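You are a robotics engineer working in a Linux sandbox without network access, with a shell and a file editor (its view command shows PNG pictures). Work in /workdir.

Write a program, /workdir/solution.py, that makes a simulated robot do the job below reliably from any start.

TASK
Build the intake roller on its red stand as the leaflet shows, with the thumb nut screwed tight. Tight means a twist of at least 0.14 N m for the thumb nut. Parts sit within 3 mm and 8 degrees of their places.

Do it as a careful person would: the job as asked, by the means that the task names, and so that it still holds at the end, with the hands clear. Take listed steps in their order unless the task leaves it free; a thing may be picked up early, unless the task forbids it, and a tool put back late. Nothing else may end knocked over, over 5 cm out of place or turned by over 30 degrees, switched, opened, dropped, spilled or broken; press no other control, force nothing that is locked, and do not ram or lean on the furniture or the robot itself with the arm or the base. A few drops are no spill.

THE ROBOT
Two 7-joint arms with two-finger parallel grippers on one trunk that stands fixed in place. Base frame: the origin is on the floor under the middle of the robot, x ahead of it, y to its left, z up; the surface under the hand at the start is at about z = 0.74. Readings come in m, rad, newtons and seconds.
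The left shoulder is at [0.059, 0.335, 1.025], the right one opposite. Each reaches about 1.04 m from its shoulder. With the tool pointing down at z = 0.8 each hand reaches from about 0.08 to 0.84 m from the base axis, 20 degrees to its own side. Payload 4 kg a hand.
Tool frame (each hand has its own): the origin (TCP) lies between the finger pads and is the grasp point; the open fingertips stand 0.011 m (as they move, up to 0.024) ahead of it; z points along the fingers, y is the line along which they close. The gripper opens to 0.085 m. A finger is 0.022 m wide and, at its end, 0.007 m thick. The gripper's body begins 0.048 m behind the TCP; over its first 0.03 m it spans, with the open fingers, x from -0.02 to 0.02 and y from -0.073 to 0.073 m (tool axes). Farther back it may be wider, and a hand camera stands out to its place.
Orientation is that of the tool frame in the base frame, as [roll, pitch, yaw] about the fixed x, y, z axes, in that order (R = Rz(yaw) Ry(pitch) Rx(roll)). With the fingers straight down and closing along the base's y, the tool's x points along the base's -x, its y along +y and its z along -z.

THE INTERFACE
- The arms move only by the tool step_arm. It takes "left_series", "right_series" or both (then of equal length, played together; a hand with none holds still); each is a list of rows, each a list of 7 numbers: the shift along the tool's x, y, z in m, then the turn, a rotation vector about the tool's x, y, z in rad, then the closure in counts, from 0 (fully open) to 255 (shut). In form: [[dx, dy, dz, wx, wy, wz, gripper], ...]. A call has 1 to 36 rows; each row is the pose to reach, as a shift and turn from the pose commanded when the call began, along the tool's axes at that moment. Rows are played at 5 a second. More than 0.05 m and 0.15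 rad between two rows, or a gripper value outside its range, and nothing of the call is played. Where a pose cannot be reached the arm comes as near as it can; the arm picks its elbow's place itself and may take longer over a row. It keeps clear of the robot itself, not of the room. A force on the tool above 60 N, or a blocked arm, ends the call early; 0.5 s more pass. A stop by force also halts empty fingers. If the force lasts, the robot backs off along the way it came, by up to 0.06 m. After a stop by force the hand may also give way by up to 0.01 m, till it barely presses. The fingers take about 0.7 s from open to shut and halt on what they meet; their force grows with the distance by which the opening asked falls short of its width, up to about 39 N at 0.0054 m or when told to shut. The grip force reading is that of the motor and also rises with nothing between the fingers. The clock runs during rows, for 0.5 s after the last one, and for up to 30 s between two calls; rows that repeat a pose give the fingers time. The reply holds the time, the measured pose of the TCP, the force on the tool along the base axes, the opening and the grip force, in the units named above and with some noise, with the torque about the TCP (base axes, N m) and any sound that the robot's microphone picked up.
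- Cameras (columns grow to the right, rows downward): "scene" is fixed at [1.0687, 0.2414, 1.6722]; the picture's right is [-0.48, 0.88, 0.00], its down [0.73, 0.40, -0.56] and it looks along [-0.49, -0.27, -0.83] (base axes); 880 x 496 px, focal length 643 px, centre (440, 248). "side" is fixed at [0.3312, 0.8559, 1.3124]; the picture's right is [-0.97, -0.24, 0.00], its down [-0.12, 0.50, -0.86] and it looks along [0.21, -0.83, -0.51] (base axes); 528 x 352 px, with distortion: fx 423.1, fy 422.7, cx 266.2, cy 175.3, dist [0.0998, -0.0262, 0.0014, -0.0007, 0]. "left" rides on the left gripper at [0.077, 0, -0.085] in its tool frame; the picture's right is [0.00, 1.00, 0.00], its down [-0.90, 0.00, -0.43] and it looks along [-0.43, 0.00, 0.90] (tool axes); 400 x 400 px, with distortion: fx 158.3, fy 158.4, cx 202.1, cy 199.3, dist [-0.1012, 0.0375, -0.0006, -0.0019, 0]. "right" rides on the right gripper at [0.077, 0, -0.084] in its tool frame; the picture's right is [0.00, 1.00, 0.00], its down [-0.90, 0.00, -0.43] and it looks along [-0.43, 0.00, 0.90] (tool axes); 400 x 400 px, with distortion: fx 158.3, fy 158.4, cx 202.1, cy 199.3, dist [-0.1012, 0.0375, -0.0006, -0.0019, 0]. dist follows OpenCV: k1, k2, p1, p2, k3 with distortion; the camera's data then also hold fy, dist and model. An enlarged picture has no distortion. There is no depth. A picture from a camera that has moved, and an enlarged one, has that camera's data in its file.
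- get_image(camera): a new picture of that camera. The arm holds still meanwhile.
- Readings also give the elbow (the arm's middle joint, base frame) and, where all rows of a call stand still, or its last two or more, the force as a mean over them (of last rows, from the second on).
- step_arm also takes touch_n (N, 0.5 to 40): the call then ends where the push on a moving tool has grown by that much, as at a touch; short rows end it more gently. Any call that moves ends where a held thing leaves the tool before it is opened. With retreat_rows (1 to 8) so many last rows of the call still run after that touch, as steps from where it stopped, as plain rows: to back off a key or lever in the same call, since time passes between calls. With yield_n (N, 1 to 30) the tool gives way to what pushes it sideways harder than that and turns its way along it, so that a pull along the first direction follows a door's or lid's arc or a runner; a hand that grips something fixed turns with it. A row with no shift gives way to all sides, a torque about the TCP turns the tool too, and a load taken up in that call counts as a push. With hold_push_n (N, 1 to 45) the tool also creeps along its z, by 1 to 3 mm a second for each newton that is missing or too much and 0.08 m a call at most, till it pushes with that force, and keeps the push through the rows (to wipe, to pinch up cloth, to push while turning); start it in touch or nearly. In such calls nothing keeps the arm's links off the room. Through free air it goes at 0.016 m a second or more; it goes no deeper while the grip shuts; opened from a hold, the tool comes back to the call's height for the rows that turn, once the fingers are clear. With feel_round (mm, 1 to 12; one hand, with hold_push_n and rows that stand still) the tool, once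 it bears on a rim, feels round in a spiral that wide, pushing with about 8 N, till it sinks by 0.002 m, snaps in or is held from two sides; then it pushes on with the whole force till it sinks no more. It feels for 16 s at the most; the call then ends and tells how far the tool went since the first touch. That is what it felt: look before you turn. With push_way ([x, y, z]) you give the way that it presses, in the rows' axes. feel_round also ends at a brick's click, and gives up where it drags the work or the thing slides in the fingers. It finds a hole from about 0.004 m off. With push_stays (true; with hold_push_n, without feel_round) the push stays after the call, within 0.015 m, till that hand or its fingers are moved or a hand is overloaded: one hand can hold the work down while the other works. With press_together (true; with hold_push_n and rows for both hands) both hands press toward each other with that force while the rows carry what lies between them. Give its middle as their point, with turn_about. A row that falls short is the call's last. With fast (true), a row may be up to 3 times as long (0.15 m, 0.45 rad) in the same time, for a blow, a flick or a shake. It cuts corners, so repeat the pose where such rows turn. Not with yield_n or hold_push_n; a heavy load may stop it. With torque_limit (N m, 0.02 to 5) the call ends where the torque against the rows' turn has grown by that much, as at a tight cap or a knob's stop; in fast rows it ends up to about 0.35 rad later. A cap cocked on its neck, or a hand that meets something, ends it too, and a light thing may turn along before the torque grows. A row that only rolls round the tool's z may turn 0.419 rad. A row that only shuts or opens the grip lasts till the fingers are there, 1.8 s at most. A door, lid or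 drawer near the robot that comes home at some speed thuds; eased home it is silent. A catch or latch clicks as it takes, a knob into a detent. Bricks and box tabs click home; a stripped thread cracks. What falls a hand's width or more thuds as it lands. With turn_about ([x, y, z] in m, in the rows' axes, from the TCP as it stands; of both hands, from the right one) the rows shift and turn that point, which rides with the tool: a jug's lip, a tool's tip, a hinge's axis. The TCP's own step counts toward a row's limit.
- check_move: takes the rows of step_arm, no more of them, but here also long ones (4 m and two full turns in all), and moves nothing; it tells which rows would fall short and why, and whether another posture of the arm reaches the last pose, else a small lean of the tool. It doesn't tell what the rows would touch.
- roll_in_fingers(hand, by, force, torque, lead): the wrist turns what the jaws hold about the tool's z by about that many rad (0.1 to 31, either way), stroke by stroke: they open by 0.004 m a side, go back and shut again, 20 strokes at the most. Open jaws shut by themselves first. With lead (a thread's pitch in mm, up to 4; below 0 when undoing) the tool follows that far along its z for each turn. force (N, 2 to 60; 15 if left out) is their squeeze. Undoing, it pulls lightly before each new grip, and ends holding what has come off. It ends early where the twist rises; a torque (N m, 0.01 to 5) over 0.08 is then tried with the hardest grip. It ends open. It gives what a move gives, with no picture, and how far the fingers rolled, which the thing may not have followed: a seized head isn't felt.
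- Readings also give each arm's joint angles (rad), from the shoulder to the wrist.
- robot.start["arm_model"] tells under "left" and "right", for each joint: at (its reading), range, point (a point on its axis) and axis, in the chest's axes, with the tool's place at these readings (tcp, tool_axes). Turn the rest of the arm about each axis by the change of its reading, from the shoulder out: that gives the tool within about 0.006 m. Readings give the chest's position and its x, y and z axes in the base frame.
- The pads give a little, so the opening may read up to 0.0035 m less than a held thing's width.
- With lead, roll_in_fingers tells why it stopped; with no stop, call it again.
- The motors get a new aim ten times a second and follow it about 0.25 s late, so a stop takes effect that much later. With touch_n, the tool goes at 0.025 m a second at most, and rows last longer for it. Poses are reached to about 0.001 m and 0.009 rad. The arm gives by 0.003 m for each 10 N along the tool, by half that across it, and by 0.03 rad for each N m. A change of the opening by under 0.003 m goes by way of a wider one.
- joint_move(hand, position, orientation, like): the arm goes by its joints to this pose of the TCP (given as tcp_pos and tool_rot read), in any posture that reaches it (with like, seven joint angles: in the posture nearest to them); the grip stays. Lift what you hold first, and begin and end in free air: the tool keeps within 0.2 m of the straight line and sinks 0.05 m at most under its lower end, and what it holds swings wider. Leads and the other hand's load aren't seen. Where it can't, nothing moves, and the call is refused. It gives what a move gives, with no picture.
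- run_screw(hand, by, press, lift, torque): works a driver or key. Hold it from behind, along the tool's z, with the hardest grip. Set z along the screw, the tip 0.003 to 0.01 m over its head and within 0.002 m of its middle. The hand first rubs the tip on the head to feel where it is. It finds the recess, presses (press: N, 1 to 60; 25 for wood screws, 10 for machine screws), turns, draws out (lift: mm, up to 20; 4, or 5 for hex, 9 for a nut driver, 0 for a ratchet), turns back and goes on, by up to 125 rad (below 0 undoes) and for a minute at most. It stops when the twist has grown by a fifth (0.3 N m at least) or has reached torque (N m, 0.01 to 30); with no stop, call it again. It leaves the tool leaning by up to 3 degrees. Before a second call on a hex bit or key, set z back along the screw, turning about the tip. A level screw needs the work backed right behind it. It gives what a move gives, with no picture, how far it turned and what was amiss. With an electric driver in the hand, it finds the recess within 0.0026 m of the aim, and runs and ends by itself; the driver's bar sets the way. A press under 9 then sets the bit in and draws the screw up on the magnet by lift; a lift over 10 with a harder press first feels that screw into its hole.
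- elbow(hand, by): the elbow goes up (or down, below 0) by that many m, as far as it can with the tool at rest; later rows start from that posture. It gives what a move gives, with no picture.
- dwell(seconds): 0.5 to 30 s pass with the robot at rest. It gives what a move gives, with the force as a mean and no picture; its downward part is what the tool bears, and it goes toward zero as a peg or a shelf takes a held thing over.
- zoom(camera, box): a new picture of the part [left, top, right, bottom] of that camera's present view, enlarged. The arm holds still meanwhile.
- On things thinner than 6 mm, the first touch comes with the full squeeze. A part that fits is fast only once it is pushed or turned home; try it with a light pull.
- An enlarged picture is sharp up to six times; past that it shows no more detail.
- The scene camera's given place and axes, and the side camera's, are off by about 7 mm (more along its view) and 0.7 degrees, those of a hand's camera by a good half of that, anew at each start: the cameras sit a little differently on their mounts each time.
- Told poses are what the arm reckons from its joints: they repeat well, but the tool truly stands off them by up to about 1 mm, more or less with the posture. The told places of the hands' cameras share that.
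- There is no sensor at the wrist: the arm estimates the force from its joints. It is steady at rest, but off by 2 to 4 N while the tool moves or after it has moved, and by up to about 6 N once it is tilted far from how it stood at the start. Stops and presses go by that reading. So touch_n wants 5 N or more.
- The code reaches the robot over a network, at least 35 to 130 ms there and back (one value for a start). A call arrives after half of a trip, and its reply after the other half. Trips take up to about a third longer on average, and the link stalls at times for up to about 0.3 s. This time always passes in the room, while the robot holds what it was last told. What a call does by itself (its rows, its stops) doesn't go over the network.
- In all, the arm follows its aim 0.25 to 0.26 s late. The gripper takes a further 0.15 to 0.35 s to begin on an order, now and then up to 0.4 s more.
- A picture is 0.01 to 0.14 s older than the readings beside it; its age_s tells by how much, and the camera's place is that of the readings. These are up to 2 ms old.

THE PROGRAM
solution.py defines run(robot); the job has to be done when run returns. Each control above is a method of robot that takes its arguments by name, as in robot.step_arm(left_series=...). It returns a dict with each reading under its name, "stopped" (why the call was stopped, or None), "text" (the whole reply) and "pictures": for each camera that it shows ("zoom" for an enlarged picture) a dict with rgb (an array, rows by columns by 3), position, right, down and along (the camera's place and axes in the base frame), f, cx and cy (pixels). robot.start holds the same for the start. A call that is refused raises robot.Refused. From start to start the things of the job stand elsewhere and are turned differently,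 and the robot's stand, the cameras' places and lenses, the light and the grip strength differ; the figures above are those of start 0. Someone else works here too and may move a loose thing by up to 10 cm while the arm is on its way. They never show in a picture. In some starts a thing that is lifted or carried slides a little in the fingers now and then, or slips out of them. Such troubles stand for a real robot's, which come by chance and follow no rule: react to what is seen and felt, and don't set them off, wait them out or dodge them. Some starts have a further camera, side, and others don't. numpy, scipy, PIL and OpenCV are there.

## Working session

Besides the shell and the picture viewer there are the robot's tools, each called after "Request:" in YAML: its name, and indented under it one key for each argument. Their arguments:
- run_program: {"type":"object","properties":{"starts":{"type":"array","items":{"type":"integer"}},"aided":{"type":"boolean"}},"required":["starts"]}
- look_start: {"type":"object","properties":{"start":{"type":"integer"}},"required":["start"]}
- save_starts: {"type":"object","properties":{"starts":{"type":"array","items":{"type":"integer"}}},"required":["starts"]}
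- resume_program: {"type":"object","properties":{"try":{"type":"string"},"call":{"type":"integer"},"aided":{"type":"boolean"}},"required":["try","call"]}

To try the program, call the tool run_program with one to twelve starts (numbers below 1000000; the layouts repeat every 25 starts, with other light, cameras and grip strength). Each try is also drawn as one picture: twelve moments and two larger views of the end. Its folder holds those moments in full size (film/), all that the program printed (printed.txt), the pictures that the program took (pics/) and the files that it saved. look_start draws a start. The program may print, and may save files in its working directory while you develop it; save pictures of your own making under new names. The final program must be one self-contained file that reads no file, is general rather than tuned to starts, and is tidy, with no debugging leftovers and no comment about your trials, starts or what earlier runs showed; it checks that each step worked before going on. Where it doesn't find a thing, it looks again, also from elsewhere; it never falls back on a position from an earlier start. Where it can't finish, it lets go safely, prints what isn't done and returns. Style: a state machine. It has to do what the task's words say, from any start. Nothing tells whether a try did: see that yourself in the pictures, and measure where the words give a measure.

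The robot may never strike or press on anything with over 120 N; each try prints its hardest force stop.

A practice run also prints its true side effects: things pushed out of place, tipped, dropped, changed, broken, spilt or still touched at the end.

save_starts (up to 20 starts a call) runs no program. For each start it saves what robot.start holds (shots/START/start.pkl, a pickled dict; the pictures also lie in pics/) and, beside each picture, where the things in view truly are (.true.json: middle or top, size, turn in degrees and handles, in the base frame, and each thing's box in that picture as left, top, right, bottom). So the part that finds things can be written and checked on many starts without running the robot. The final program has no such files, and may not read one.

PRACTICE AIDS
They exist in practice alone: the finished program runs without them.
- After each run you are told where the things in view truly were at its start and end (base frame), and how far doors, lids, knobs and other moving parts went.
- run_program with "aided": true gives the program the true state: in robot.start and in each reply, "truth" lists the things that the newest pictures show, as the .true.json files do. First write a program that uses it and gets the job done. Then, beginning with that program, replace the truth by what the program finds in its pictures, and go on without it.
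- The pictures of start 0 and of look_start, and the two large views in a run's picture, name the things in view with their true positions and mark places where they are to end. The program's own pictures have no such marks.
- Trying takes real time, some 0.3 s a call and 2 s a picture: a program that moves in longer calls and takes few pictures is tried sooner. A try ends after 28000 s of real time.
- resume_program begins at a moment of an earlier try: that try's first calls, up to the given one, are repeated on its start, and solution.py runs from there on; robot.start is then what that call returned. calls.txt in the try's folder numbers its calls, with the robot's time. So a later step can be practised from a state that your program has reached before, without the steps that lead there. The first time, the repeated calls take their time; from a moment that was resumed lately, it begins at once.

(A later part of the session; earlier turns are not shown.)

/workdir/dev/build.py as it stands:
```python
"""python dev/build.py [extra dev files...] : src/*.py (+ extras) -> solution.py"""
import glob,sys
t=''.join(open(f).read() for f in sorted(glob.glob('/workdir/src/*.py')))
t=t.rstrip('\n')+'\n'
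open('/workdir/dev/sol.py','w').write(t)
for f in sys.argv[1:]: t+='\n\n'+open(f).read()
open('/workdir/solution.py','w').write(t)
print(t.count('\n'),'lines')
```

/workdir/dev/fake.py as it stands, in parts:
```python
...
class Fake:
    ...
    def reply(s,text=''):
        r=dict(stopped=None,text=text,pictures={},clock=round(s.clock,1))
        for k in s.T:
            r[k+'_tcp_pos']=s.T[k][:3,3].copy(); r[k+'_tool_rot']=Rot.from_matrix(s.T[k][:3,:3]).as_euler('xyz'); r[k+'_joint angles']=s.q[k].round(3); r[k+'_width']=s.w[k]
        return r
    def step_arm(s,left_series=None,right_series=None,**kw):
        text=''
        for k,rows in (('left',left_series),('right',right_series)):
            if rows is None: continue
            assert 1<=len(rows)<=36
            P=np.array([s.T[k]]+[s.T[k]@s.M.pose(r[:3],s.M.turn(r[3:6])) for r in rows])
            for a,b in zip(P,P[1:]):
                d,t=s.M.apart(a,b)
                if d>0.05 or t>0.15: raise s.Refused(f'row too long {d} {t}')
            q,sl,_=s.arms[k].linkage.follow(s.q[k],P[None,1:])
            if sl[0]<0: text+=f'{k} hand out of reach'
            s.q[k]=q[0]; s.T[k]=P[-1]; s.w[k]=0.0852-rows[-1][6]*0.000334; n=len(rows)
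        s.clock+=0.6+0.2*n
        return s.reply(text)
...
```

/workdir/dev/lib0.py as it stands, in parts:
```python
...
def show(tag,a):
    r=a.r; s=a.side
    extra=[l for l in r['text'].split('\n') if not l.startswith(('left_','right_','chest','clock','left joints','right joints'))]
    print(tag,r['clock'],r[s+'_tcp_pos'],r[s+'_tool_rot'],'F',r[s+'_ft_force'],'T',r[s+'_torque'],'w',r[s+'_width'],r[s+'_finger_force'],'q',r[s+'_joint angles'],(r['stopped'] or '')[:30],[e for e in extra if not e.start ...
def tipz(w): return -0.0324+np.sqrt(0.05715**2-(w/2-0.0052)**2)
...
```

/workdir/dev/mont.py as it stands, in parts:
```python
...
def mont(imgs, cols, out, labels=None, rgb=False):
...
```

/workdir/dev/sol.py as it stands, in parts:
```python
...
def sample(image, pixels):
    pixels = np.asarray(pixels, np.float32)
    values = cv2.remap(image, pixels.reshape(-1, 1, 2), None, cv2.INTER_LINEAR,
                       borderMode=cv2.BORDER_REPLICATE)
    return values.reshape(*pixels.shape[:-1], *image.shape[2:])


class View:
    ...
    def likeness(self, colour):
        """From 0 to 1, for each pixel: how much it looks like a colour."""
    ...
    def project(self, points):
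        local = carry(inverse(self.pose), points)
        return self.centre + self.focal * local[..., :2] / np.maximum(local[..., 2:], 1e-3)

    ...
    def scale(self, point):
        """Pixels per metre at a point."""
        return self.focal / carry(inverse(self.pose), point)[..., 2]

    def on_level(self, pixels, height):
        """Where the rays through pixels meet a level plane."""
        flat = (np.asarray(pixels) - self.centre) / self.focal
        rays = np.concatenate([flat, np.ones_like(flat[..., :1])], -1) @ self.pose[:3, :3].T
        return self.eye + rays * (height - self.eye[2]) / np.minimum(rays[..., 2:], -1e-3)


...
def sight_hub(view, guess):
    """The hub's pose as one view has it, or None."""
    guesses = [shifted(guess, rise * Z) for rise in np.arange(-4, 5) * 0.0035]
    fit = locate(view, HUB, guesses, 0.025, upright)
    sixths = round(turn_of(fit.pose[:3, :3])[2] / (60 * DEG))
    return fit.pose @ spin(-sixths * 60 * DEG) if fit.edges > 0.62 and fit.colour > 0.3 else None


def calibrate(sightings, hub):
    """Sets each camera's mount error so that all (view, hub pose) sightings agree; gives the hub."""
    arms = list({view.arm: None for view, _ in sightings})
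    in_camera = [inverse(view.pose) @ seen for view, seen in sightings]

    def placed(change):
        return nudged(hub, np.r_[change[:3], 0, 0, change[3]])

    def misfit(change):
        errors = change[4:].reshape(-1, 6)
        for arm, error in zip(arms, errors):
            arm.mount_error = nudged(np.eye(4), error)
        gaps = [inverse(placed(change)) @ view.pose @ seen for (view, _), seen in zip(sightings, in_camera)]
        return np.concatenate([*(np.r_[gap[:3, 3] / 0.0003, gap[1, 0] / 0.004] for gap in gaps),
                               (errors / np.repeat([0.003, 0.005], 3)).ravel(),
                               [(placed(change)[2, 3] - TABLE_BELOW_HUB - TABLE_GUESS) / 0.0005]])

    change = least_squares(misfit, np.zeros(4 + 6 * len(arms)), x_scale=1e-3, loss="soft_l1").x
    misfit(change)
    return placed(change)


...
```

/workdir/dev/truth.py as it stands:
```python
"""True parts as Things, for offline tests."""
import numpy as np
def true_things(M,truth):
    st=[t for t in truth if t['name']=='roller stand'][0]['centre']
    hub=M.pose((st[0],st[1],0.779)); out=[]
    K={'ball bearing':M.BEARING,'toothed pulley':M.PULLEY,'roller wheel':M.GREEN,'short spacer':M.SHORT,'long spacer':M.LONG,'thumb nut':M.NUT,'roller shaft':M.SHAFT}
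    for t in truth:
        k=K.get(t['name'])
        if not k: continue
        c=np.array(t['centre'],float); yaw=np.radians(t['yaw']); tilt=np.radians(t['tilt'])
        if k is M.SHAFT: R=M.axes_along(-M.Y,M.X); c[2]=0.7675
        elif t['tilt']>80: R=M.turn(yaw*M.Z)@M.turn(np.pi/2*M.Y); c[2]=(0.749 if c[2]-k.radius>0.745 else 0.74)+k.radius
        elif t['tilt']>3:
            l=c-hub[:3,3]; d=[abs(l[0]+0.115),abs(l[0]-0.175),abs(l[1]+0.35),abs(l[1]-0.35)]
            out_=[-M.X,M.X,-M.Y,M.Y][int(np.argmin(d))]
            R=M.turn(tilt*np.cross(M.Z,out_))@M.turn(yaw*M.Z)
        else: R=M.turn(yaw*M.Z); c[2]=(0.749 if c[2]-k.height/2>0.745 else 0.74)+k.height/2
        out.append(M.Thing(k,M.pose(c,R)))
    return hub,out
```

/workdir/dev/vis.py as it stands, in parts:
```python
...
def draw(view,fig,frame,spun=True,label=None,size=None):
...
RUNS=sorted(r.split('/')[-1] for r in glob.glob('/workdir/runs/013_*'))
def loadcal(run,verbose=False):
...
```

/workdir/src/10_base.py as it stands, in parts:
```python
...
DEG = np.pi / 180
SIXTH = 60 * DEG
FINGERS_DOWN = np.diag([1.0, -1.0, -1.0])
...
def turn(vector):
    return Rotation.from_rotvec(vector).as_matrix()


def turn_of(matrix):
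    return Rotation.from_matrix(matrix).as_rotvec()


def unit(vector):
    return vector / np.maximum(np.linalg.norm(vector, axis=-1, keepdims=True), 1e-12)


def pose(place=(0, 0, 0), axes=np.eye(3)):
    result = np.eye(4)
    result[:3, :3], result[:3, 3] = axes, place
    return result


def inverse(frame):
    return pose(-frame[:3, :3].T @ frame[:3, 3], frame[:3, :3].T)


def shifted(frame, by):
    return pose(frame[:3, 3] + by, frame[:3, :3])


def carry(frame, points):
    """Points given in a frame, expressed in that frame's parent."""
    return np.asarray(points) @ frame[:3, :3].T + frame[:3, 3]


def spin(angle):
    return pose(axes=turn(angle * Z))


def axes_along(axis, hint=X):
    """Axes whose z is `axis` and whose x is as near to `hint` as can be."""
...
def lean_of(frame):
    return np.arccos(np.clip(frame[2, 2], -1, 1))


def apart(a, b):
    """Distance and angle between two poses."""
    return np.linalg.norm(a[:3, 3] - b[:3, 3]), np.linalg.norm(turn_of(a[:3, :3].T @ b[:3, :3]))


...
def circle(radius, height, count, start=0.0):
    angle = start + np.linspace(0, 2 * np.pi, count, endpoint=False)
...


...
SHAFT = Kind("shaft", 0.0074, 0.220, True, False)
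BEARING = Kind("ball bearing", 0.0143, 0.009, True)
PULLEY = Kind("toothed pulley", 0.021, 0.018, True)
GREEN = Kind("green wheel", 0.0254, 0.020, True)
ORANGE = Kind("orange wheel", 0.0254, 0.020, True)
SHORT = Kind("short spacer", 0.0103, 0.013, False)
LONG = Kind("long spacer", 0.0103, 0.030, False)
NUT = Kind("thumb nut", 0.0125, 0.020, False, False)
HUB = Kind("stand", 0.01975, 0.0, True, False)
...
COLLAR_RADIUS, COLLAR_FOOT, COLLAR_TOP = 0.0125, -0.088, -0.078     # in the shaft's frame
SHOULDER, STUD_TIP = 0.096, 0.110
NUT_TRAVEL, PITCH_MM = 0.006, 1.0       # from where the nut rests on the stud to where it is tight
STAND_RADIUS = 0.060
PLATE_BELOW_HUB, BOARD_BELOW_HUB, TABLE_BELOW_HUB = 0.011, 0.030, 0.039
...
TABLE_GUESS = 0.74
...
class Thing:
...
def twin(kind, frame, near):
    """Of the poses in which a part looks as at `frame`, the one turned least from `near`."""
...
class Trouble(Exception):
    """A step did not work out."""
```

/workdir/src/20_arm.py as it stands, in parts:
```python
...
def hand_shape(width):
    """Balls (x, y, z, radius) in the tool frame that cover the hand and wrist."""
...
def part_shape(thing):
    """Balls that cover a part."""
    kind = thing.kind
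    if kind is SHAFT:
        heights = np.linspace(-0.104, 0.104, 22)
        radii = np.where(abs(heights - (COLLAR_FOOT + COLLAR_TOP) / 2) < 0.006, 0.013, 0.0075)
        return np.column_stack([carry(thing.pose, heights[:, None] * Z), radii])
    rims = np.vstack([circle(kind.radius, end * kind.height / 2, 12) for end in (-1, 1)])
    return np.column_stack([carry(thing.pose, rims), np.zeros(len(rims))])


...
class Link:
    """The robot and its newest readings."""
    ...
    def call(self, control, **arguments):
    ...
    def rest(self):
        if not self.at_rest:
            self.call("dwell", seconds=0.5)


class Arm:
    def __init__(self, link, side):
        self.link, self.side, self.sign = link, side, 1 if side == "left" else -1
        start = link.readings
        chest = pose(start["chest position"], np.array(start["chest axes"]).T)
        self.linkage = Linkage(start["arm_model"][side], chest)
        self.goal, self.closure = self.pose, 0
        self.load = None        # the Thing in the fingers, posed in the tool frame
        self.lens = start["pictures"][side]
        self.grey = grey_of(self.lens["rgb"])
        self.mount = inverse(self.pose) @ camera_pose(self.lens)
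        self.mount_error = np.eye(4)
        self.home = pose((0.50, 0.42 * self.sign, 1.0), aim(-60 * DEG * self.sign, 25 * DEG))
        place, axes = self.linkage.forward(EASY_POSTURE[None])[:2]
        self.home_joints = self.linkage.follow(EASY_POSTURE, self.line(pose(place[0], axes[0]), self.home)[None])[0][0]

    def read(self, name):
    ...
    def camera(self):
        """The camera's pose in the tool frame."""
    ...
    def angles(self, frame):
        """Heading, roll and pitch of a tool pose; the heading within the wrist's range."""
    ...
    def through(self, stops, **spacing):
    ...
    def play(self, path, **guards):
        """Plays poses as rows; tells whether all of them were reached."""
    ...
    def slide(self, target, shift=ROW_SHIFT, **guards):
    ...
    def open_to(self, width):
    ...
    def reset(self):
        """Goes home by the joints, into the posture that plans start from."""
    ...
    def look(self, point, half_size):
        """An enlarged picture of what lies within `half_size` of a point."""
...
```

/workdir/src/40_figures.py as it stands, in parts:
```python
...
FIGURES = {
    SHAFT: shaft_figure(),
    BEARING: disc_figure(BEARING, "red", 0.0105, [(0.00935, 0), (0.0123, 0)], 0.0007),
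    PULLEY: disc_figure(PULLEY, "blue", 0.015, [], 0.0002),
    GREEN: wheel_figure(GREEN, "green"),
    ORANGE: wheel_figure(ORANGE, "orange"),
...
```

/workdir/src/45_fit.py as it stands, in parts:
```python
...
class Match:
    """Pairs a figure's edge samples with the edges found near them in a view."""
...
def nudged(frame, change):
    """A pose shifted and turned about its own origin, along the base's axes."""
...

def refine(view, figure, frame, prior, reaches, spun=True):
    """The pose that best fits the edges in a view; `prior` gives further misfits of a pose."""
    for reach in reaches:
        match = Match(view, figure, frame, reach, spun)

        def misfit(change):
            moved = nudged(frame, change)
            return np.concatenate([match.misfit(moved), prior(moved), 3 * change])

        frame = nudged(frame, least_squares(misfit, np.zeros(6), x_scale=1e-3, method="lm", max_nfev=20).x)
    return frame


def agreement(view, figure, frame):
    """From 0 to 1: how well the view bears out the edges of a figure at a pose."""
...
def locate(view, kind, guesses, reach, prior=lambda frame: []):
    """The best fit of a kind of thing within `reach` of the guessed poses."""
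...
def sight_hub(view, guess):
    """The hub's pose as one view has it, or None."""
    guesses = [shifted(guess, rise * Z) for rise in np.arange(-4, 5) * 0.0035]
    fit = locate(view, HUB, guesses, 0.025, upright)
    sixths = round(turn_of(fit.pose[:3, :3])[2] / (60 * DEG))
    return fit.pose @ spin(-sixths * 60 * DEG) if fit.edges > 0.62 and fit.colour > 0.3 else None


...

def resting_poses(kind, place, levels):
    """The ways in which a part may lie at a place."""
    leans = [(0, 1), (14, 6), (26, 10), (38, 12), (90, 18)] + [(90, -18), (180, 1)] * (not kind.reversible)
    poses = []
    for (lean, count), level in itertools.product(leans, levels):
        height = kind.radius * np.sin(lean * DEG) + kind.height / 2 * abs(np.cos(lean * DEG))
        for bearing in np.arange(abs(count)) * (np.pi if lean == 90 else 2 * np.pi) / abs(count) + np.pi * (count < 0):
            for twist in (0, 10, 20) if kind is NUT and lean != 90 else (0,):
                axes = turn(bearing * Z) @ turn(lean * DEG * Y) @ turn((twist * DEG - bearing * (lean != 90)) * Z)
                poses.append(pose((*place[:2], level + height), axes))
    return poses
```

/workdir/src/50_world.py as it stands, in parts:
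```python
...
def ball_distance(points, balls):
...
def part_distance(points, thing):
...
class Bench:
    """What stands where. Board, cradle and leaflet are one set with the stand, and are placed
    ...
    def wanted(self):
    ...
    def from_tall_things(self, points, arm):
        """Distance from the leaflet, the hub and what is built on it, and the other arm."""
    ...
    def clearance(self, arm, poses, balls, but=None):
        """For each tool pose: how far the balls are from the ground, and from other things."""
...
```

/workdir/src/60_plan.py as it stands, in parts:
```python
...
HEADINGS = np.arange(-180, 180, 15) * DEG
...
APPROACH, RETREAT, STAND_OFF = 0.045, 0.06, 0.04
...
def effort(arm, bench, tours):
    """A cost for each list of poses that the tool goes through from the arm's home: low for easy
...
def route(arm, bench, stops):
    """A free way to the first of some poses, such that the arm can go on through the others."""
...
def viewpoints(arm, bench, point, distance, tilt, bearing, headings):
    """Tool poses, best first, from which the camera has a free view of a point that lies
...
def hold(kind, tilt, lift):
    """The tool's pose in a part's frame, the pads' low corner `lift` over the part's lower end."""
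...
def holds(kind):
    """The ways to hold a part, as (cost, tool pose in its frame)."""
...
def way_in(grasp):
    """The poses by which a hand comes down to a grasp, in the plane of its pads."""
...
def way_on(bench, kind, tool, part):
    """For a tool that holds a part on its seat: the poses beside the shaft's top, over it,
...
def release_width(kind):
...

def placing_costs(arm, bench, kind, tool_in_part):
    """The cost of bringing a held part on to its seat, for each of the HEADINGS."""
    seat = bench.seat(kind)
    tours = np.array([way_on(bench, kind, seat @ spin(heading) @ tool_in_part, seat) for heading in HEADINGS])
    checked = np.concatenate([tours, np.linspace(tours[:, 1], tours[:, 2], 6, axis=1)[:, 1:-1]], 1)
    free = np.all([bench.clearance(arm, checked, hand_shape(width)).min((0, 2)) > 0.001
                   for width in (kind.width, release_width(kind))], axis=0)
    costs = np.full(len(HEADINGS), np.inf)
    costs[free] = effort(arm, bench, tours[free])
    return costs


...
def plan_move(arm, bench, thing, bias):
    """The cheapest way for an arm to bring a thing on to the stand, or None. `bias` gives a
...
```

View /workdir/dev/m1.png

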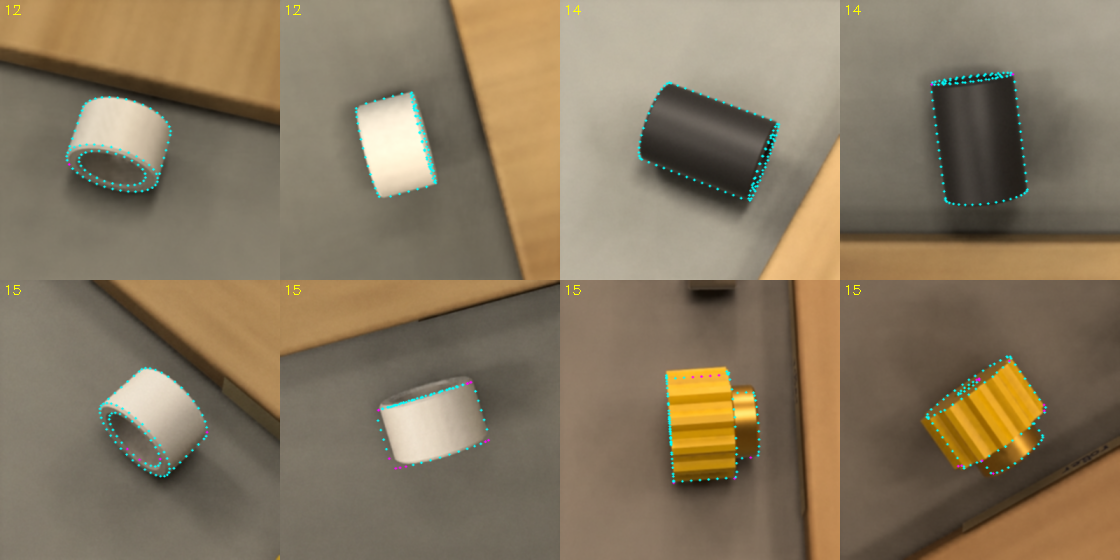

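```bash
cd /workdir && sed -i 's|elif t\[.tilt.\]>80: R=M.turn(yaw\*M.Z)|elif t["tilt"]>80: R=M.turn((yaw-np.pi/2)*M.Z)|' dev/truth.py && python - <<'E'
p='/workdir/src/45_fit.py'; t=open(p).read()
t=t[:t.index('def resting_poses')].rstrip('\n')+'\n\n\n'
t=t.replace('''def refine(view, figure, frame, prior, reaches, spun=True):
    """The pose that best fits the edges in a view; `prior` gives further misfits of a pose."""
    for reach in reaches:
        match = Match(view, figure, frame, reach, spun)

        def misfit(change):
            moved = nudged(frame, change)
            return np.concatenate([match.misfit(moved), prior(moved), 3 * change])

        frame = nudged(frame, least_squares(misfit, np.zeros(6), x_scale=1e-3, method="lm", max_nfev=20).x)
    return frame
''','''def refine(view, figure, frame, prior, reaches, spun=True):
    """The pose that best fits the edges in a view; `prior` gives further misfits of a pose."""
    ray = unit(frame[:3, 3] - view.eye)
    for reach in reaches:
        match = Match(view, figure, frame, reach, spun)

        def misfit(change):
            moved = nudged(frame, change)
            caution = np.r_[change[:3] @ ray * 100, change[3:]] * (reach / 0.0004) ** 3 * 2
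            return np.concatenate([match.misfit(moved), prior(moved), caution, change[:3]])

        frame = nudged(frame, least_squares(misfit, np.zeros(6), x_scale=1e-3, method="lm", max_nfev=30).x)
    return frame
''')
t=t.replace('''    sixths = round(turn_of(fit.pose[:3, :3])[2] / (60 * DEG))
    return fit.pose @ spin(-sixths * 60 * DEG) if fit.edges > 0.62 and fit.colour > 0.3 else None''','''    return twin(HUB, fit.pose, guess) if fit.edges > 0.62 and fit.colour > 0.3 else None''')
open(p,'w').write(t)
p='/workdir/src/40_figures.py'; t=open(p).read()
t=t.replace('60 * DEG','SIXTH')
open(p,'w').write(t)
E
cat > src/55_find.py <<'E'
# ---------------------------------------------------------------------------- finding parts

SCAN_ORDER = (GREEN, ORANGE, PULLEY, NUT, BEARING, SHAFT, LONG, SHORT)      # plainest colours first


def spots(view, colour, radius, level, least):
    """Places on a level where a patch of a colour shows, the strongest first."""
    size = radius * view.scale(view.subject)
    patches = cv2.GaussianBlur(view.likeness(colour), (0, 0), 0.6 * size)
    peaks = (patches > least) & (patches == cv2.dilate(patches, np.ones((2 * int(size) + 1,) * 2, np.uint8)))
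    pixels = np.argwhere(peaks)[np.argsort(-patches[peaks])][:, ::-1]
    return view.on_level(pixels, level)


def in_plain_sight(view, bench, place):
    """Whether a place is on the table, with nothing tall between it and the camera."""
    x, y, _ = carry(inverse(bench.hub), place)
    ray = np.linspace(place, view.eye, 80)[1:-8]
    fingers = hand_shape(view.arm.width) + [0, 0, 0, 0.004]
    return (-0.4 < x < 0.35 and abs(y) < 0.62 and bench.from_tall_things(ray, view.arm).min() > 0.002
            and ball_distance(carry(inverse(view.tool), ray), fingers).min() > 0)


def resting_height(kind, lean):
    return kind.radius * np.sin(lean) + kind.height / 2 * abs(np.cos(lean))


def resting_poses(bench, kind, place):
    """The ways in which a small part may lie at a place."""
    levels = {bench.level(place + step) for step in circle(kind.radius + 0.01, 0, 8)}
    leans = [(0, 1), (14, 6), (26, 10), (38, 12), (90, 18)] if len(levels) > 1 else [(0, 1), (90, 18)]
    poses = []
    for lean, count in leans + ([] if kind.reversible else [(90, -18), (180, 1)]):
        bearings = np.arange(abs(count)) * (np.pi if lean == 90 else 2 * np.pi) / count - np.pi / 18 * (count < 0)
        for bearing, level, twist in itertools.product(bearings, levels, (0, 10, 20) if kind is NUT else (0,)):
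            axes = turn(bearing * Z) @ turn(lean * DEG * Y) @ turn((twist * DEG - bearing * (lean != 90)) * Z)
            poses.append(pose((*place[:2], level + resting_height(kind, lean * DEG)), axes))
    return poses


def shaft_poses(view, collar):
    """The ways in which the shaft may lie with its collar at a place: along the strongest lines."""
    ways = circle(1, 0, 720)
    offsets = np.linspace(-0.012, 0.012, 25)[:, None, None, None] * np.cross(Z, ways)[:, None]
    tones = sample(view.tone.mean(-1), view.project(collar + offsets + ways[:, None] * np.linspace(0.02, 0.17, 20)[:, None]))
    lines = abs(np.median(np.diff(tones, axis=0), axis=-1)).sum(0)
    poses = []
    for way in ways[np.argsort(-lines)[:8]]:
        poses += [pose(collar - COLLAR_MIDDLE * way + rise * Z, axes_along(way, np.cross(Z, way))) for rise in (-0.006, 0.002, 0.01)]
    return poses


def steadied(view, frame, axis, level, doubt):
    """A fitted pose, set true to an expected axis and slid along the line of sight to an expected
    level, as far as it is within `doubt` (angle, height) of them."""
    axis = axis * np.sign(axis @ frame[:3, 2])
    if axis @ frame[:3, 2] > np.cos(doubt[0]):
        frame = pose(frame[:3, 3], axes_along(axis, frame[:3, 0]))
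    gap, ray = level - frame[2, 3], frame[:3, 3] - view.eye
    return shifted(frame, ray * gap / ray[2]) if abs(gap) < doubt[1] else frame


def rested(view, bench, kind, frame):
    """A fitted pose, set down on the bench."""
    axis = frame[:3, 2]
    if kind is SHAFT:
        return pose(frame[:3, 3], axes_along(axis, np.cross(Z, axis)))
    ideal = Z if abs(axis[2]) > 0.7 else unit(axis * [1, 1, 0])
    tipped = abs(ideal @ axis) < np.cos(5 * DEG)
    foot = frame[:3, 3] + tipped * kind.radius * unit(axis[2] * axis - Z)
    level = bench.level(foot) + resting_height(kind, np.arccos((axis if tipped else ideal)[2]))
    return steadied(view, frame, ideal, level, (5 * DEG, 0.06 * np.linalg.norm(foot - view.eye)))


def examine(view, bench, kind, guesses, reach):
    """The thing of a kind that lies near the guessed poses, or None."""
    fit = locate(view, kind, guesses, reach)
    return Thing(kind, rested(view, bench, kind, fit.pose)) if fit.edges > 0.55 and fit.colour > 0.25 else None


def scan(arm, bench, point, half_size):
    """Adds the parts round a point that the bench does not have yet."""
    wide, level = arm.look(point, half_size), bench.hub[2, 3] - 0.02
    for kind in SCAN_ORDER:
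        radius = COLLAR_RADIUS if kind is SHAFT else kind.radius
        for place in spots(wide, FIGURES[kind].colour, radius, level, 0.12) if kind in bench.wanted else ():
            if any(part_distance(place, thing) < 0.007 for thing in bench.loose) or not in_plain_sight(wide, bench, place):
                continue
            if kind is SHAFT:
                guesses = shaft_poses(wide, place)
                view = arm.look(guesses[0][:3, 3], 0.13)
            else:
                guesses, view = resting_poses(bench, kind, place), arm.look(place, kind.radius + 0.035)
            thing = examine(view, bench, kind, guesses, 0.014)
            bench.loose += [thing] if thing else []


E
sed -i 's|^SHOULDER, STUD_TIP = 0.096, 0.110|COLLAR_MIDDLE = (COLLAR_FOOT + COLLAR_TOP) / 2\nSHOULDER, STUD_TIP = 0.096, 0.110|' src/10_base.py
sed -i 's|(COLLAR_FOOT + COLLAR_TOP) / 2|COLLAR_MIDDLE|' src/20_arm.py src/40_figures.py
python dev/build.py && cat > /tmp/w/t6.py <<'E'
import sys; sys.path.insert(0,'/workdir/dev')
from vis import *
rows={};bad=[];ims=[];t0=time.time()
for run in RUNS:
    d,T,arms,hub=loadcal(run); b=Bench(hub,[])
    for x in d:
        if x['tag']!='part': continue
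        k=x['kind']; v=x['view']; c=np.array(x['info']['centre'])
        if x['info']['tilt']<1: c[2]=(0.749 if c[2]-k.height/2>0.745 else 0.74)+k.height/2
        ft=locate(v,k,resting_poses(b,k,c+[0.003,-0.003,0]),0.014); f=rested(v,b,k,ft.pose)
        yaw=np.degrees(np.arctan2(f[1,0],f[0,0])); per=FIGURES[k].period/DEG
        r=[ft.edges,ft.colour,1000*np.hypot(*(f[:2,3]-c[:2])),1000*(f[2,3]-c[2]),min(lean_of(f)/DEG,180-lean_of(f)/DEG)-x['info']['tilt'],((yaw-x['info']['yaw']+per/2)%per-per/2)*k.hexagonal*(x['info']['tilt']<3)]
        rows.setdefault(k.name,[]).append(r)
        if r[0]<0.69 or r[2]>1.5 or abs(r[3])>1.5 or abs(r[4])>2.5: print('BAD',run,k.name,x['info']['tilt'],np.round(r,2)); ims.append(draw(v,FIGURES[k],ft.pose,size=280,label=run[9:]))
for k,r in rows.items(): r=np.array(r); print(k,len(r),'min',r[:,:2].min(0).round(2),'max',abs(r[:,2:]).max(0).round(1))
print(time.time()-t0)
if ims: mont(ims,4,'/workdir/dev/m1.png',rgb=True)
E
python /tmp/w/t6.py; python /tmp/w/p1.py 12 14 15 | cut -c1-420
```

```text
1141 lines
BAD 013_start14 long spacer 90 [ 0.78  0.71  1.74 -0.94  0.    0.  ]
BAD 013_start14 long spacer 90 [ 0.75  0.98  1.73  0.43 -5.41 -0.  ]
BAD 013_start14 orange wheel 0 [  0.32   0.    15.03   3.15  80.9  -25.86]
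BAD 013_start15 short spacer 90 [ 0.68  0.45  0.87  0.36 -8.11  0.  ]
BAD 013_start15 orange wheel 0 [ 0.79  0.99  6.45  0.24  0.   -0.2 ]
BAD 013_start15 thumb nut 90 [ 0.63  1.    1.12  1.71 -5.94  0.  ]
ball bearing 13 min [0.72 0.99] max [1.1 0.4 1.  0.5]
green wheel 13 min [0.78 0.7 ] max [1.4 0.5 0.9 0.5]
long spacer 4 min [0.75 0.5 ] max [1.7 0.9 5.4 0. ]
orange wheel 14 min [0.32 0.  ] max [15.   3.1 80.9 25.9]
short spacer 13 min [0.68 0.42] max [1.2 0.7 8.1 0. ]
thumb nut 7 min [0.63 0.77] max [1.1 1.7 5.9 0. ]
toothed pulley 6 min [0.84 1.  ] max [0.9 0.5 0.  0.4]
59.84931492805481
12 15s sha r2.2 t78 h-90>90 | bal l0.4 t54 h-100>-105 | too r0.7 t54 h77>75 | gre l0.4 t54 h-104>-90 | sho r0.3 t54 h128>90 | ora r0.3 t54 h53>90 | lon l0.3 t54 h-82>-90 | ora l0.4 t54 h-46>-90 | sho l1.6 t90 h90>-105 | gre r0.3 t54 h49>75 | bal r1.7 t15 h171>90 | thu r0.3 t54 h57>75
14 16s sha l2.1 t78 h-90>-90 | bal r0.3 t54 h93>90 | too r0.3 t54 h58>90 | gre l0.4 t54 h-122>-75 | sho r0.3 t54 h57>90 | ora r0.3 t54 h73>75 | lon l2.4 t78 h-173>-90 | ora l0.3 t54 h-65>-90 | sho l0.3 t54 h-82>-90 | gre r0.3 t54 h53>90 | bal r0.3 t54 h39>90 | thu r0.3 t54 h66>75
15 14s sha l2.1 t78 h-90>-90 | bal l0.9 t54 h-93>-105 | too r0.3 t54 h52>90 | gre l0.4 t54 h-66>-105 | sho r1.8 t78 h181>90 | ora r0.4 t54 h47>90 | lon l0.3 t54 h-105>-90 | ora l0.4 t54 h-80>-75 | sho l0.3 t54 h-59>-90 | gre r0.3 t54 h49>90 | bal r0.3 t54 h82>75 | thu r1.9 t90 h5>90
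[-1.12  0.52 -0.94  1.66 -0.01  1.04  1.33]
```

```bash
cd /workdir && python - <<'E'
p='/workdir/src/55_find.py'; t=open(p).read()
t=t.replace('''    ideal = Z if abs(axis[2]) > 0.7 else unit(axis * [1, 1, 0])
    tipped = abs(ideal @ axis) < np.cos(5 * DEG)
''','''    ideal, doubt = (Z, 5 * DEG) if abs(axis[2]) > 0.5 else (unit(axis * [1, 1, 0]), 20 * DEG)
    tipped = abs(ideal @ axis) < np.cos(doubt)
''').replace("(5 * DEG, 0.06 * np.linalg","(doubt, 0.06 * np.linalg")
t=t.rstrip('\n')+'''


def sight_load(view, holder):
    """The pose of what an arm holds, or None. The pads keep it in the plane between them."""
    kind, tool = holder.load.kind, holder.pose
    expected = tool @ holder.load.pose
    watched = view.arm is not holder

    def between_pads(frame):
        local = inverse(tool) @ frame
        return [5000 * watched * local[1, 3], 500 * local[1, 2]]

    swings = np.arange(-8, 9) * (1.5 if kind is SHAFT else 3) * DEG
    guesses = [tool @ pose(axes=turn(swing * Y)) @ holder.load.pose for swing in swings]
    fit = locate(view, kind, guesses, 0.012, between_pads)
    if fit.edges < 0.45:
        return None
    seen = twin(kind, fit.pose, expected)
    return seen if watched else steadied(view, seen, expected[:3, 2], expected[2, 3], (3 * DEG, 0.004))


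def sight_shaft(view, bench):
    """The seated shaft's pose as a view of its top has it, or None."""
    def in_socket(frame):
        local = inverse(bench.shaft) @ frame
        return np.r_[10000 * (carry(local, COLLAR_FOOT * Z) - COLLAR_FOOT * Z), 300 * local[1, 0]]

    fit = locate(view, SHAFT, [bench.shaft], 0.006, in_socket)
    return twin(SHAFT, fit.pose, bench.shaft) if fit.edges > 0.3 else None


def sight_on_shaft(view, kind, seat, highest):
    """How far over its seat a part is seen on the shaft, or None."""
    def on_axis(frame):
        local = inverse(seat) @ frame
        return np.r_[5000 * local[:2, 3], 500 * local[:2, 2]]

    guesses = [seat @ pose(rise * Z) for rise in np.arange(-0.008, highest + 0.008, 0.002)]
    fit = locate(view, kind, guesses, 0.002, on_axis)
    return fit.pose[2, 3] - seat[2, 3] if fit.edges > 0.4 and fit.colour > 0.2 else None


'''
open(p,'w').write(t)
E
cat > src/70_job.py <<'E'
# ---------------------------------------------------------------------------- the job

class State(Enum):
    FIND_STAND = auto()
    CALIBRATE = auto()
    SURVEY = auto()
    CHOOSE = auto()
    APPROACH = auto()
    GRIP = auto()
    CARRY = auto()
    ALIGN = auto()
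    LOWER = auto()
    RELEASE = auto()
    SCREW = auto()
    RECOVER = auto()
    GIVE_UP = auto()
    DONE = auto()


# Heading (for the left arm), tilt and bearing in degrees, and distance.
HUB_VIEWS = ((-100, 54, 36, 0.18), (-10, 54, 36, 0.18), (70, 20, 30, 0.19), (0, 0, 30, 0.21))
# Shifts in mm and turns in degrees with which a part that catches is offered again.
NUDGES = ((0, 0, 0), (0, 0, 0), (1.5, 0, 3), (-1.5, 0, -3), (0, 1.5, -3), (0, -1.5, 3))
TOUCH, SEATED, TIGHT_TWIST = 10, 0.004, 0.2
MOST_SETBACKS = 8       # with any one part


class Job:
    """Each state's method does one step, checks it and gives the next state."""

    def __init__(self, robot):
        self.link = Link(robot)
        self.arms = [Arm(self.link, side) for side in ("left", "right")]
        self.bench = Bench(pose((0.62, 0, TABLE_GUESS + TABLE_BELOW_HUB)), self.arms)
        self.calibrated = False
        self.plan = None
        self.bad_grasps = []
        self.setbacks = self.surveys = self.offers = 0

    def run(self):
        state = State.FIND_STAND
        while state is not State.DONE:
            try:
                state = getattr(self, state.name.lower())()
            except Trouble as trouble:
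                print(f"{state.name}: {trouble}")
                self.setbacks += 1
                state = State.RECOVER if self.setbacks < MOST_SETBACKS else State.GIVE_UP

    # ------------------------------------------------------------------------ moves

    def travel(self, arm, stops):
        path = route(arm, self.bench, stops)
        if path is None and apart(arm.goal, arm.home)[0] > 0.01 and not arm.load:
            self.go_home(arm)
            path = route(arm, self.bench, stops)
        if path is None:
            raise Trouble(f"the {arm.side} hand has no free way")
        if not arm.play(path):
            raise Trouble(f"the {arm.side} hand was stopped on its way")

    def go_home(self, arm):
        if apart(arm.goal, arm.home)[0] > 0.01:
            path = route(arm, self.bench, [arm.home])
            if path is None or not arm.play(path):
                arm.slide(shifted(arm.goal, max(arm.home[2, 3] + 0.03 - arm.goal[2, 3], 0) * Z))
        if abs(arm.joints - arm.home_joints).max() > 0.2:
            arm.reset()

    def take_viewpoint(self, arm, point, distance, tilt, bearing, headings):
        """Tells whether the hand got to a place from which it sees the point."""
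        options = viewpoints(arm, self.bench, point, distance, tilt * DEG, bearing * DEG, np.array(headings) * DEG)
        if options:
            self.travel(arm, options[:1])
        return bool(options)

    def take_station(self, arm, point):
        """Brings a camera high over a point of the table; from another side in each survey."""
        tilt, bearing, heading = ((10, 10, -90), (25, 10, -60), (20, 0, -30))[self.surveys % 3]
        return self.take_viewpoint(arm, point, 0.41, tilt, bearing, (heading + np.array([0, 15, -15, 30])) * arm.sign)

    def bias(self, grasp):
        return sum(3 for bad in self.bad_grasps if (np.array(apart(bad, grasp)) < (0.015, 0.3)).all())

    # ------------------------------------------------------------------------ states

    def find_stand(self):
        level = self.bench.hub[2, 3]
        for arm in self.arms:
            arm.reset()
        for side_step, arm in itertools.product((0.12, 0.4), self.arms):
            point = np.array([0.58, side_step * arm.sign, TABLE_GUESS])
            if self.take_station(arm, point):
                for place in spots(arm.look(point, 0.3), "maroon", STAND_RADIUS, level, 0.2):
                    view = arm.look(place, 0.07)
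                    hub = sight_hub(view, pose(place))
                    if hub is not None:
                        self.bench.hub = pose(view.on_level(view.project(hub[:3, 3]), level))
                        return State.CALIBRATE
            self.go_home(arm)
        self.surveys += 1
        raise Trouble("the stand is not in sight")

    def calibrate(self):
        """Views of the hub from several sides give its pose and how each camera sits."""
        sightings, hub = [], self.bench.hub
        for arm in sorted(self.arms, key=lambda arm: -apart(arm.goal, arm.home)[0]):
            seen = []
            for heading, tilt, bearing, distance in HUB_VIEWS:
                headings = (heading + np.array([0, -15, 15, -30])) * arm.sign
                if self.take_viewpoint(arm, hub[:3, 3], distance, tilt, bearing, headings):
                    view = arm.look(hub[:3, 3], 0.04)
                    seen.append((view, sight_hub(view, hub)))
            seen = [(view, frame) for view, frame in seen if frame is not None]
            if len(seen) < 3:
                raise Trouble(f"the {arm.side} camera does not make out the stand's hub")
            sightings += seen
            self.go_home(arm)
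        self.bench.hub, self.calibrated = calibrate(sightings, hub), True
        return State.SURVEY

    def survey(self):
        bench = self.bench
        bench.loose = []
        for arm in self.arms:
            for side_step in (0.45, 0.15):
                middle = np.array([0.58, bench.hub[1, 3] + side_step * arm.sign, TABLE_GUESS])
                if self.take_station(arm, middle):
                    for ahead in (-0.14, 0.16):
                        scan(arm, bench, middle + ahead * X, 0.18)
            self.go_home(arm)
        self.surveys += 1
        if not any(thing.kind is bench.wanted[0] for thing in bench.loose):
            raise Trouble(f"no {bench.wanted[0].name} is in sight")
        return State.CHOOSE

    def choose(self):
        for arm in self.arms:
            self.go_home(arm)
        kind = self.bench.wanted[0]
        things = [thing for thing in self.bench.loose if thing.kind is kind]
        if not things:
            return State.SURVEY
        plans = [plan_move(arm, self.bench, thing, self.bias) for thing in things for arm in self.arms]
        if not any(plans):
            raise Trouble(f"the {kind.name} cannot be gripped where it lies")
        self.plan = min(filter(None, plans), key=lambda plan: plan.cost)
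        return State.APPROACH

    def approach(self):
        """Goes over the part, looks at it and its neighbours afresh, and settles the grasp."""
        bench, arm, thing = self.bench, self.plan.arm, self.plan.thing
        kind = thing.kind
        arm.open_to(self.plan.opening)
        self.travel(arm, way_in(self.plan.grasp)[::3])
        guesses = [thing.pose] + ([] if kind is SHAFT else resting_poses(bench, kind, thing.place))
        seen = examine(arm.look(thing.place, max(kind.radius, kind.height / 2) + 0.018), bench, kind, guesses, 0.01)
        if seen:
            thing.pose = twin(kind, seen.pose, thing.pose)
        else:
            bench.loose.remove(thing)
        scan(arm, bench, thing.place, 0.13)
        plan = seen and plan_move(arm, bench, thing, lambda grasp: self.bias(grasp) + 2 * apart(grasp, arm.goal)[1])
        if not plan:
            self.setbacks += 1
            return State.CHOOSE if self.setbacks < MOST_SETBACKS else State.GIVE_UP
        self.plan = plan
        return State.GRIP

    def grip(self):
        plan, arm, kind = self.plan, self.plan.arm, self.plan.thing.kind
        way = way_in(plan.grasp)[::3]
        arm.open_to(plan.opening)
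        self.travel(arm, way)
        self.bad_grasps.append(plan.grasp)
        arm.slide(plan.grasp, shift=0.005, touch_n=TOUCH)
        if apart(arm.pose, plan.grasp)[0] < 0.004:
            arm.open_to(0)
            if arm.holds(kind):
                self.bad_grasps.pop()
                self.bench.loose.remove(plan.thing)
                arm.load = Thing(kind, plan.hold)
                arm.slide(shifted(arm.goal, APPROACH * Z), shift=0.015)
                return State.CARRY
            arm.open_to(plan.opening)
        arm.slide(way[0], shift=0.015)
        raise Trouble(f"the {kind.name} was not gripped")

    def carry(self):
        arm, seat = self.plan.arm, self.plan.seat
        self.check_load(arm)
        self.travel(arm, way_on(self.bench, arm.load.kind, seat @ inverse(arm.load.pose), seat))
        self.offers = 0
        return State.ALIGN

    def check_load(self, arm):
        self.link.rest()
        if not arm.holds(arm.load.kind):
            raise Trouble(f"the {arm.load.kind.name} has left the fingers")

    def align(self):
        """Measures the part in the fingers against the shaft's top; the other hand's camera
        does that for the shaft itself, against the hub."""
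        bench, arm = self.bench, self.plan.arm
        kind, shaft = arm.load.kind, bench.shaft
        self.check_load(arm)
        if kind is SHAFT:
            watcher = next(other for other in self.arms if other is not arm)
            point = bench.hub[:3, 3] + 0.04 * Z
            across = arm.angles(arm.goal)[0] / DEG + 90 * arm.sign
            self.take_viewpoint(watcher, point, 0.22, 54, 10, across + np.array([0, 15, 30, 45]) * arm.sign)
            seen = sight_load(watcher.look(point, 0.06), arm)
        else:
            seen = sight_load(arm.look(carry(arm.pose, arm.load.place), kind.radius + 0.015), arm)
            top = sight_shaft(arm.look(carry(shaft, SHOULDER * Z), 0.02), bench)
            shaft = shaft if top is None else top
        if seen is not None:
            arm.load.pose = inverse(arm.pose) @ seen
        seat = twin(kind, shaft @ inverse(bench.shaft) @ bench.seat(kind), arm.pose @ arm.load.pose)
        self.plan.seat = seat
        return State.LOWER

    def lower(self):
        """Guides the part down till it touches; one that catches at the top is offered again."""
        arm, seat = self.plan.arm, self.plan.seat
        kind, (x, y, angle) = arm.load.kind, NUDGES[self.offers]
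        tool = shifted(seat, np.array([x, y, 0]) / 1000) @ spin(angle * DEG) @ inverse(arm.load.pose)
        beside, over, _, _ = way_on(self.bench, kind, tool, seat)
        if not is_free_on_shaft(arm, self.bench, kind, np.array([[beside, over, tool, tool]]))[0]:
            raise Trouble(f"the {kind.name} has turned too far in the fingers")
        arm.slide(over, shift=0.02)
        down = (tool[2, 3] - SEATED - over[2, 3]) * Z
        entry = max(down[2], -0.03) * Z
        if arm.slide(shifted(over, entry), shift=0.003, touch_n=TOUCH) and entry[2] > down[2]:
            arm.slide(shifted(seat @ inverse(arm.load.pose), -SEATED * Z), shift=0.005, touch_n=TOUCH)
        self.check_load(arm)
        if arm.pose[2, 3] < max(tool[2, 3] + SEATED, over[2, 3] - 0.03):
            return State.RELEASE
        arm.play(arm.through([arm.goal, over, beside], shift=0.015))
        self.offers += 1
        if self.offers == len(NUDGES):
            raise Trouble(f"the {kind.name} does not go on")
        return State.ALIGN

    def release(self):
        """Lets go, draws back and looks whether the part is on its seat."""
        bench, arm, seat = self.bench, self.plan.arm, self.plan.seat
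        load, short = arm.load, (arm.pose @ arm.load.pose - seat)[2, 3]
        arm.slide(shifted(arm.goal, (arm.pose - arm.goal)[2, 3] * Z))
        arm.open_to(release_width(load.kind))
        arm.load = None
        arm.slide(arm.goal @ pose(-RETREAT * Z), shift=0.02)
        middle = carry(seat, (COLLAR_MIDDLE if load.kind is SHAFT else short / 2) * Z)
        rise = sight_on_shaft(arm.look(middle, load.kind.radius + 0.02 + abs(short) / 2), load.kind, seat, short)
        bench.built.append(Thing(load.kind, bench.seat(load.kind)))
        self.setbacks, self.bad_grasps = 0, []
        return State.CHOOSE if bench.wanted else State.SCREW

    def screw(self):
        bench = self.bench
        for arm in self.arms:
            self.go_home(arm)
        nut = bench.built[-1]
        arm, grasp = plan_screwing(self.arms, bench, nut)
        above = grasp @ pose(-0.025 * Z)
        arm.open_to(release_width(NUT))
        self.travel(arm, [above, grasp])
        if not arm.slide(grasp, shift=0.005, touch_n=TOUCH):
            arm.slide(above)
            raise Trouble("the fingers do not get round the thumb nut")
        rolled = 0
        while rolled < 60:
            reply = self.link.call("roll_in_fingers", hand=arm.side, by=15, force=15, torque=TIGHT_TWIST, lead=PITCH_MM)
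            rolled += reply["fingers rolled"]
            if reply["stopped"]:
                break
        arm.goal = arm.pose
        arm.open_to(release_width(NUT))
        arm.slide(arm.goal @ pose(-0.025 * Z))
        rise = sight_on_shaft(arm.look(nut.place, 0.03), NUT, shifted(nut.pose, -NUT_TRAVEL * Z), NUT_TRAVEL)
        self.go_home(arm)
        return State.DONE

    def recover(self):
        """Puts back what is held, clears the hands and looks over the bench again."""
        self.let_go()
        if not self.calibrated:
            return State.FIND_STAND
        return State.SURVEY if self.bench.wanted else State.SCREW

    def let_go(self):
        self.link.rest()
        for arm in self.arms:
            if arm.load and arm.width > 0.005:
                self.travel(arm, [shifted(self.plan.grasp, APPROACH * Z), self.plan.grasp])
                arm.slide(self.plan.grasp, shift=0.005, touch_n=TOUCH)
                arm.open_to(self.plan.opening)
                arm.slide(way_in(arm.goal)[0], shift=0.015)
            arm.load = None
        for arm in self.arms:
            self.go_home(arm)

    def give_up(self):
        try:
            self.let_go()
        except Trouble as trouble:
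            print(f"The hands could not be cleared: {trouble}")
        left = [f"fit the {kind.name}" for kind in self.bench.wanted] + ["screw the thumb nut tight"]
        print("Not done: " + ", ".join(left) + ".")
        return State.DONE


def run(robot):
    Job(robot).run()
E
python - <<'E'
p='/workdir/src/60_plan.py'; t=open(p).read()
t=t.replace('''    checked = np.concatenate([tours, np.linspace(tours[:, 1], tours[:, 2], 6, axis=1)[:, 1:-1]], 1)
    free = np.all([bench.clearance(arm, checked, hand_shape(width)).min((0, 2)) > 0.001
                   for width in (kind.width, release_width(kind))], axis=0)
    costs = np.full(len(HEADINGS), np.inf)
''','''    free = room_on_shaft(arm, bench, kind, tours) > 0.001
    costs = np.full(len(HEADINGS), np.inf)
''')
t=t.replace('''def placing_costs(''','''def room_on_shaft(arm, bench, kind, tours):
    """The hand's least clearance on each of some ways on to the shaft."""
    poses = np.concatenate([tours, np.linspace(tours[:, 1], tours[:, 2], 12, axis=1)[:, 1:-1]], 1)
    return np.min([bench.clearance(arm, poses, hand_shape(width)).min((0, 2))
                   for width in (kind.width, release_width(kind))], axis=0)


def placing_costs(''')
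t=t.rstrip('\n')+'''


def plan_screwing(arms, bench, nut):
    """The arm and the grasp, as near to straight down as it reaches, for turning the nut."""
    for lean in np.arange(0, 6) * DEG:
        options = []
        for arm in arms:
            outward = unit((nut.place - arm.linkage.points[1]) * [1, 1, 0])
            grip = pose(nut.place, turn(lean * np.cross(outward, Z)))
            tools = [grip @ spin(heading) @ hold(NUT, 0, 0.005) for heading in HEADINGS]
            costs = effort(arm, bench, [[tool @ pose(-0.015 * Z), tool] for tool in tools])
            options += [(cost, arm, tool) for cost, tool in zip(costs, tools) if np.isfinite(cost)]
        if options:
            return min(options, key=lambda option: option[0])[1:]
    raise Trouble("the thumb nut is out of reach")


'''
open(p,'w').write(t)
p='/workdir/src/70_job.py'; t=open(p).read()
t=t.replace('''        if not is_free_on_shaft(arm, self.bench, kind, np.array([[beside, over, tool, tool]]))[0]:''','''        if room_on_shaft(arm, self.bench, kind, np.array([[beside, over, tool]]))[0] < -0.003:''')
t=t.replace("pose(-0.025 * Z)","pose(-0.015 * Z)")
open(p,'w').write(t)
E
cat > dev/trace.py <<'E'
# ---- development tracing (not part of the final program)
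import pickle as _pk, time as _tm, traceback as _tb, os as _os
_G=dict(t0=_tm.time(),views=[],job=None,state='',n=0)
def _log(*a):
    with open('log.txt','a') as f: print(*a,file=f)
def _f(v,d=1): return np.array2string(np.round(np.asarray(v,float),d),separator=',',suppress_small=True,max_line_width=300).replace(' ','')
_call=Link.call
def _lcall(self,control,**kw):
    _G['n']+=1
    r=_call(self,control,**kw)
    if control not in('zoom','dwell'):
        side=kw.get('hand') or ('left' if 'left_series' in kw else 'right'); R=self.readings
        extra=[l[:230] for l in r['text'].split('\n') if not l.startswith(('left_','right_','chest','clock','stopped','truth')) and l.strip()]
        _log('  #%d'%_G['n'],control[:5],side[0],len(kw.get(side+'_series',[])),'t',R['clock'],_f(np.array(R[side+'_tcp_pos'])*1000),'F',_f(R[side+'_ft_force'],0),'w %.1f'%(1000*R[side+'_width']),'q',_f(R[side+'_joint angles'],2),r['stopped'] or '',extra or '')
    return r
Link.call=_lcall
_look=Arm.look
def _alook(self,point,half):
    v=_look(self,point,half); pic=dict(self.link.readings['pictures']['zoom'])
    v.no=len(_G['views'])
    _G['views'].append(dict(state=_G['state'],side=self.side,pic=pic,tool=self.pose,point=np.array(point),half=half,mount=self.mount,err=self.mount_error,grey=self.grey,width=self.width,fits=[],call=_G['n'],
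        load=(self.load.kind.name,self.load.pose) if self.load else None,built=len(_G['job'].bench.built),hub=_G['job'].bench.hub,truth=self.link.readings.get('truth')))
    return v
Arm.look=_alook
_locate=locate
def locate(view,kind,guesses,reach,*a):
    fit=_locate(view,kind,guesses,reach,*a)
    _G['views'][view.no]['fits'].append((kind.name,fit.pose,fit.edges,fit.colour,guesses[0]))
    _log('  fit v%d'%view.no,kind.name,'e %.2f c %.2f'%(fit.edges,fit.colour),_f(fit.pose[:3,3]*1000),'lean %.1f'%(lean_of(fit.pose)/DEG))
    return fit
def _wrap(name,show):
    fn=globals()[name]
    def g(*a):
        r=fn(*a); _log('  '+name,show(r,*a)); return r
    globals()[name]=g
def _rel(a,b):
    return 'None' if b is None else '%s %s'%(_f((b-a)[:3,3]*1000),_f(turn_of(b[:3,:3]@a[:3,:3].T)/DEG))
_wrap('sight_load',lambda r,v,h:_rel(h.pose@h.load.pose,r))
_wrap('sight_shaft',lambda r,v,b:_rel(b.shaft@pose(SHOULDER*Z),None if r is None else r@pose(SHOULDER*Z)))
_wrap('sight_on_shaft',lambda r,v,k,s,h:'%s touch %.1f'%(r and round(r*1000,1),h*1000))
_wrap('calibrate',lambda r,s,h:'%s yaw %.2f n %d'%(_f(r[:3,3]*1000),r[1,0]/DEG,len(s)))
def _state(name):
    fn=getattr(Job,name)
    def g(self):
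        _G['job']=self; _G['state']=name; b=self.bench; p=self.plan
        _log(name.upper(),b.wanted[0].name if b.wanted else '','real %.0f'%(_tm.time()-_G['t0']),'call',_G['n'],
             '%s cost %.1f tilt %.0f head %.0f>%.0f open %.0f'%(p.arm.side,p.cost,np.arccos(-p.hold[2,2])/DEG,p.arm.angles(p.grasp)[0]/DEG,p.arm.angles(p.seat@inverse(p.hold))[0]/DEG,p.opening*1000) if name in('approach','grip') else '')
        if name=='choose':
            _pk.dump(_G['views'],open('views.pkl','wb'))
            if len(b.built)>=STOP_AT: return State.DONE
        try: r=fn(self)
        except Trouble as e: _log('TROUBLE',e); raise
        if name=='survey': _log('  loose',[(t.kind.name[:5],_f(t.place*1000,0),round(lean_of(t.pose)/DEG)) for t in b.loose])
        return r
    setattr(Job,name,g)
for _s in State:
    if _s is not State.DONE: _state(_s.name.lower())
STOP_AT=99
def run(robot):
    try: Job(robot).run()
    except Exception: _log(_tb.format_exc()); raise
    finally: _pk.dump(_G['views'],open('views.pkl','wb')); _log('END real %.0f'%(_tm.time()-_G['t0']))
E
echo "STOP_AT=0" > /tmp/w/stop.py; python dev/build.py dev/trace.py /tmp/w/stop.py; python -c "import solution"
```

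```text
1584 lines
```

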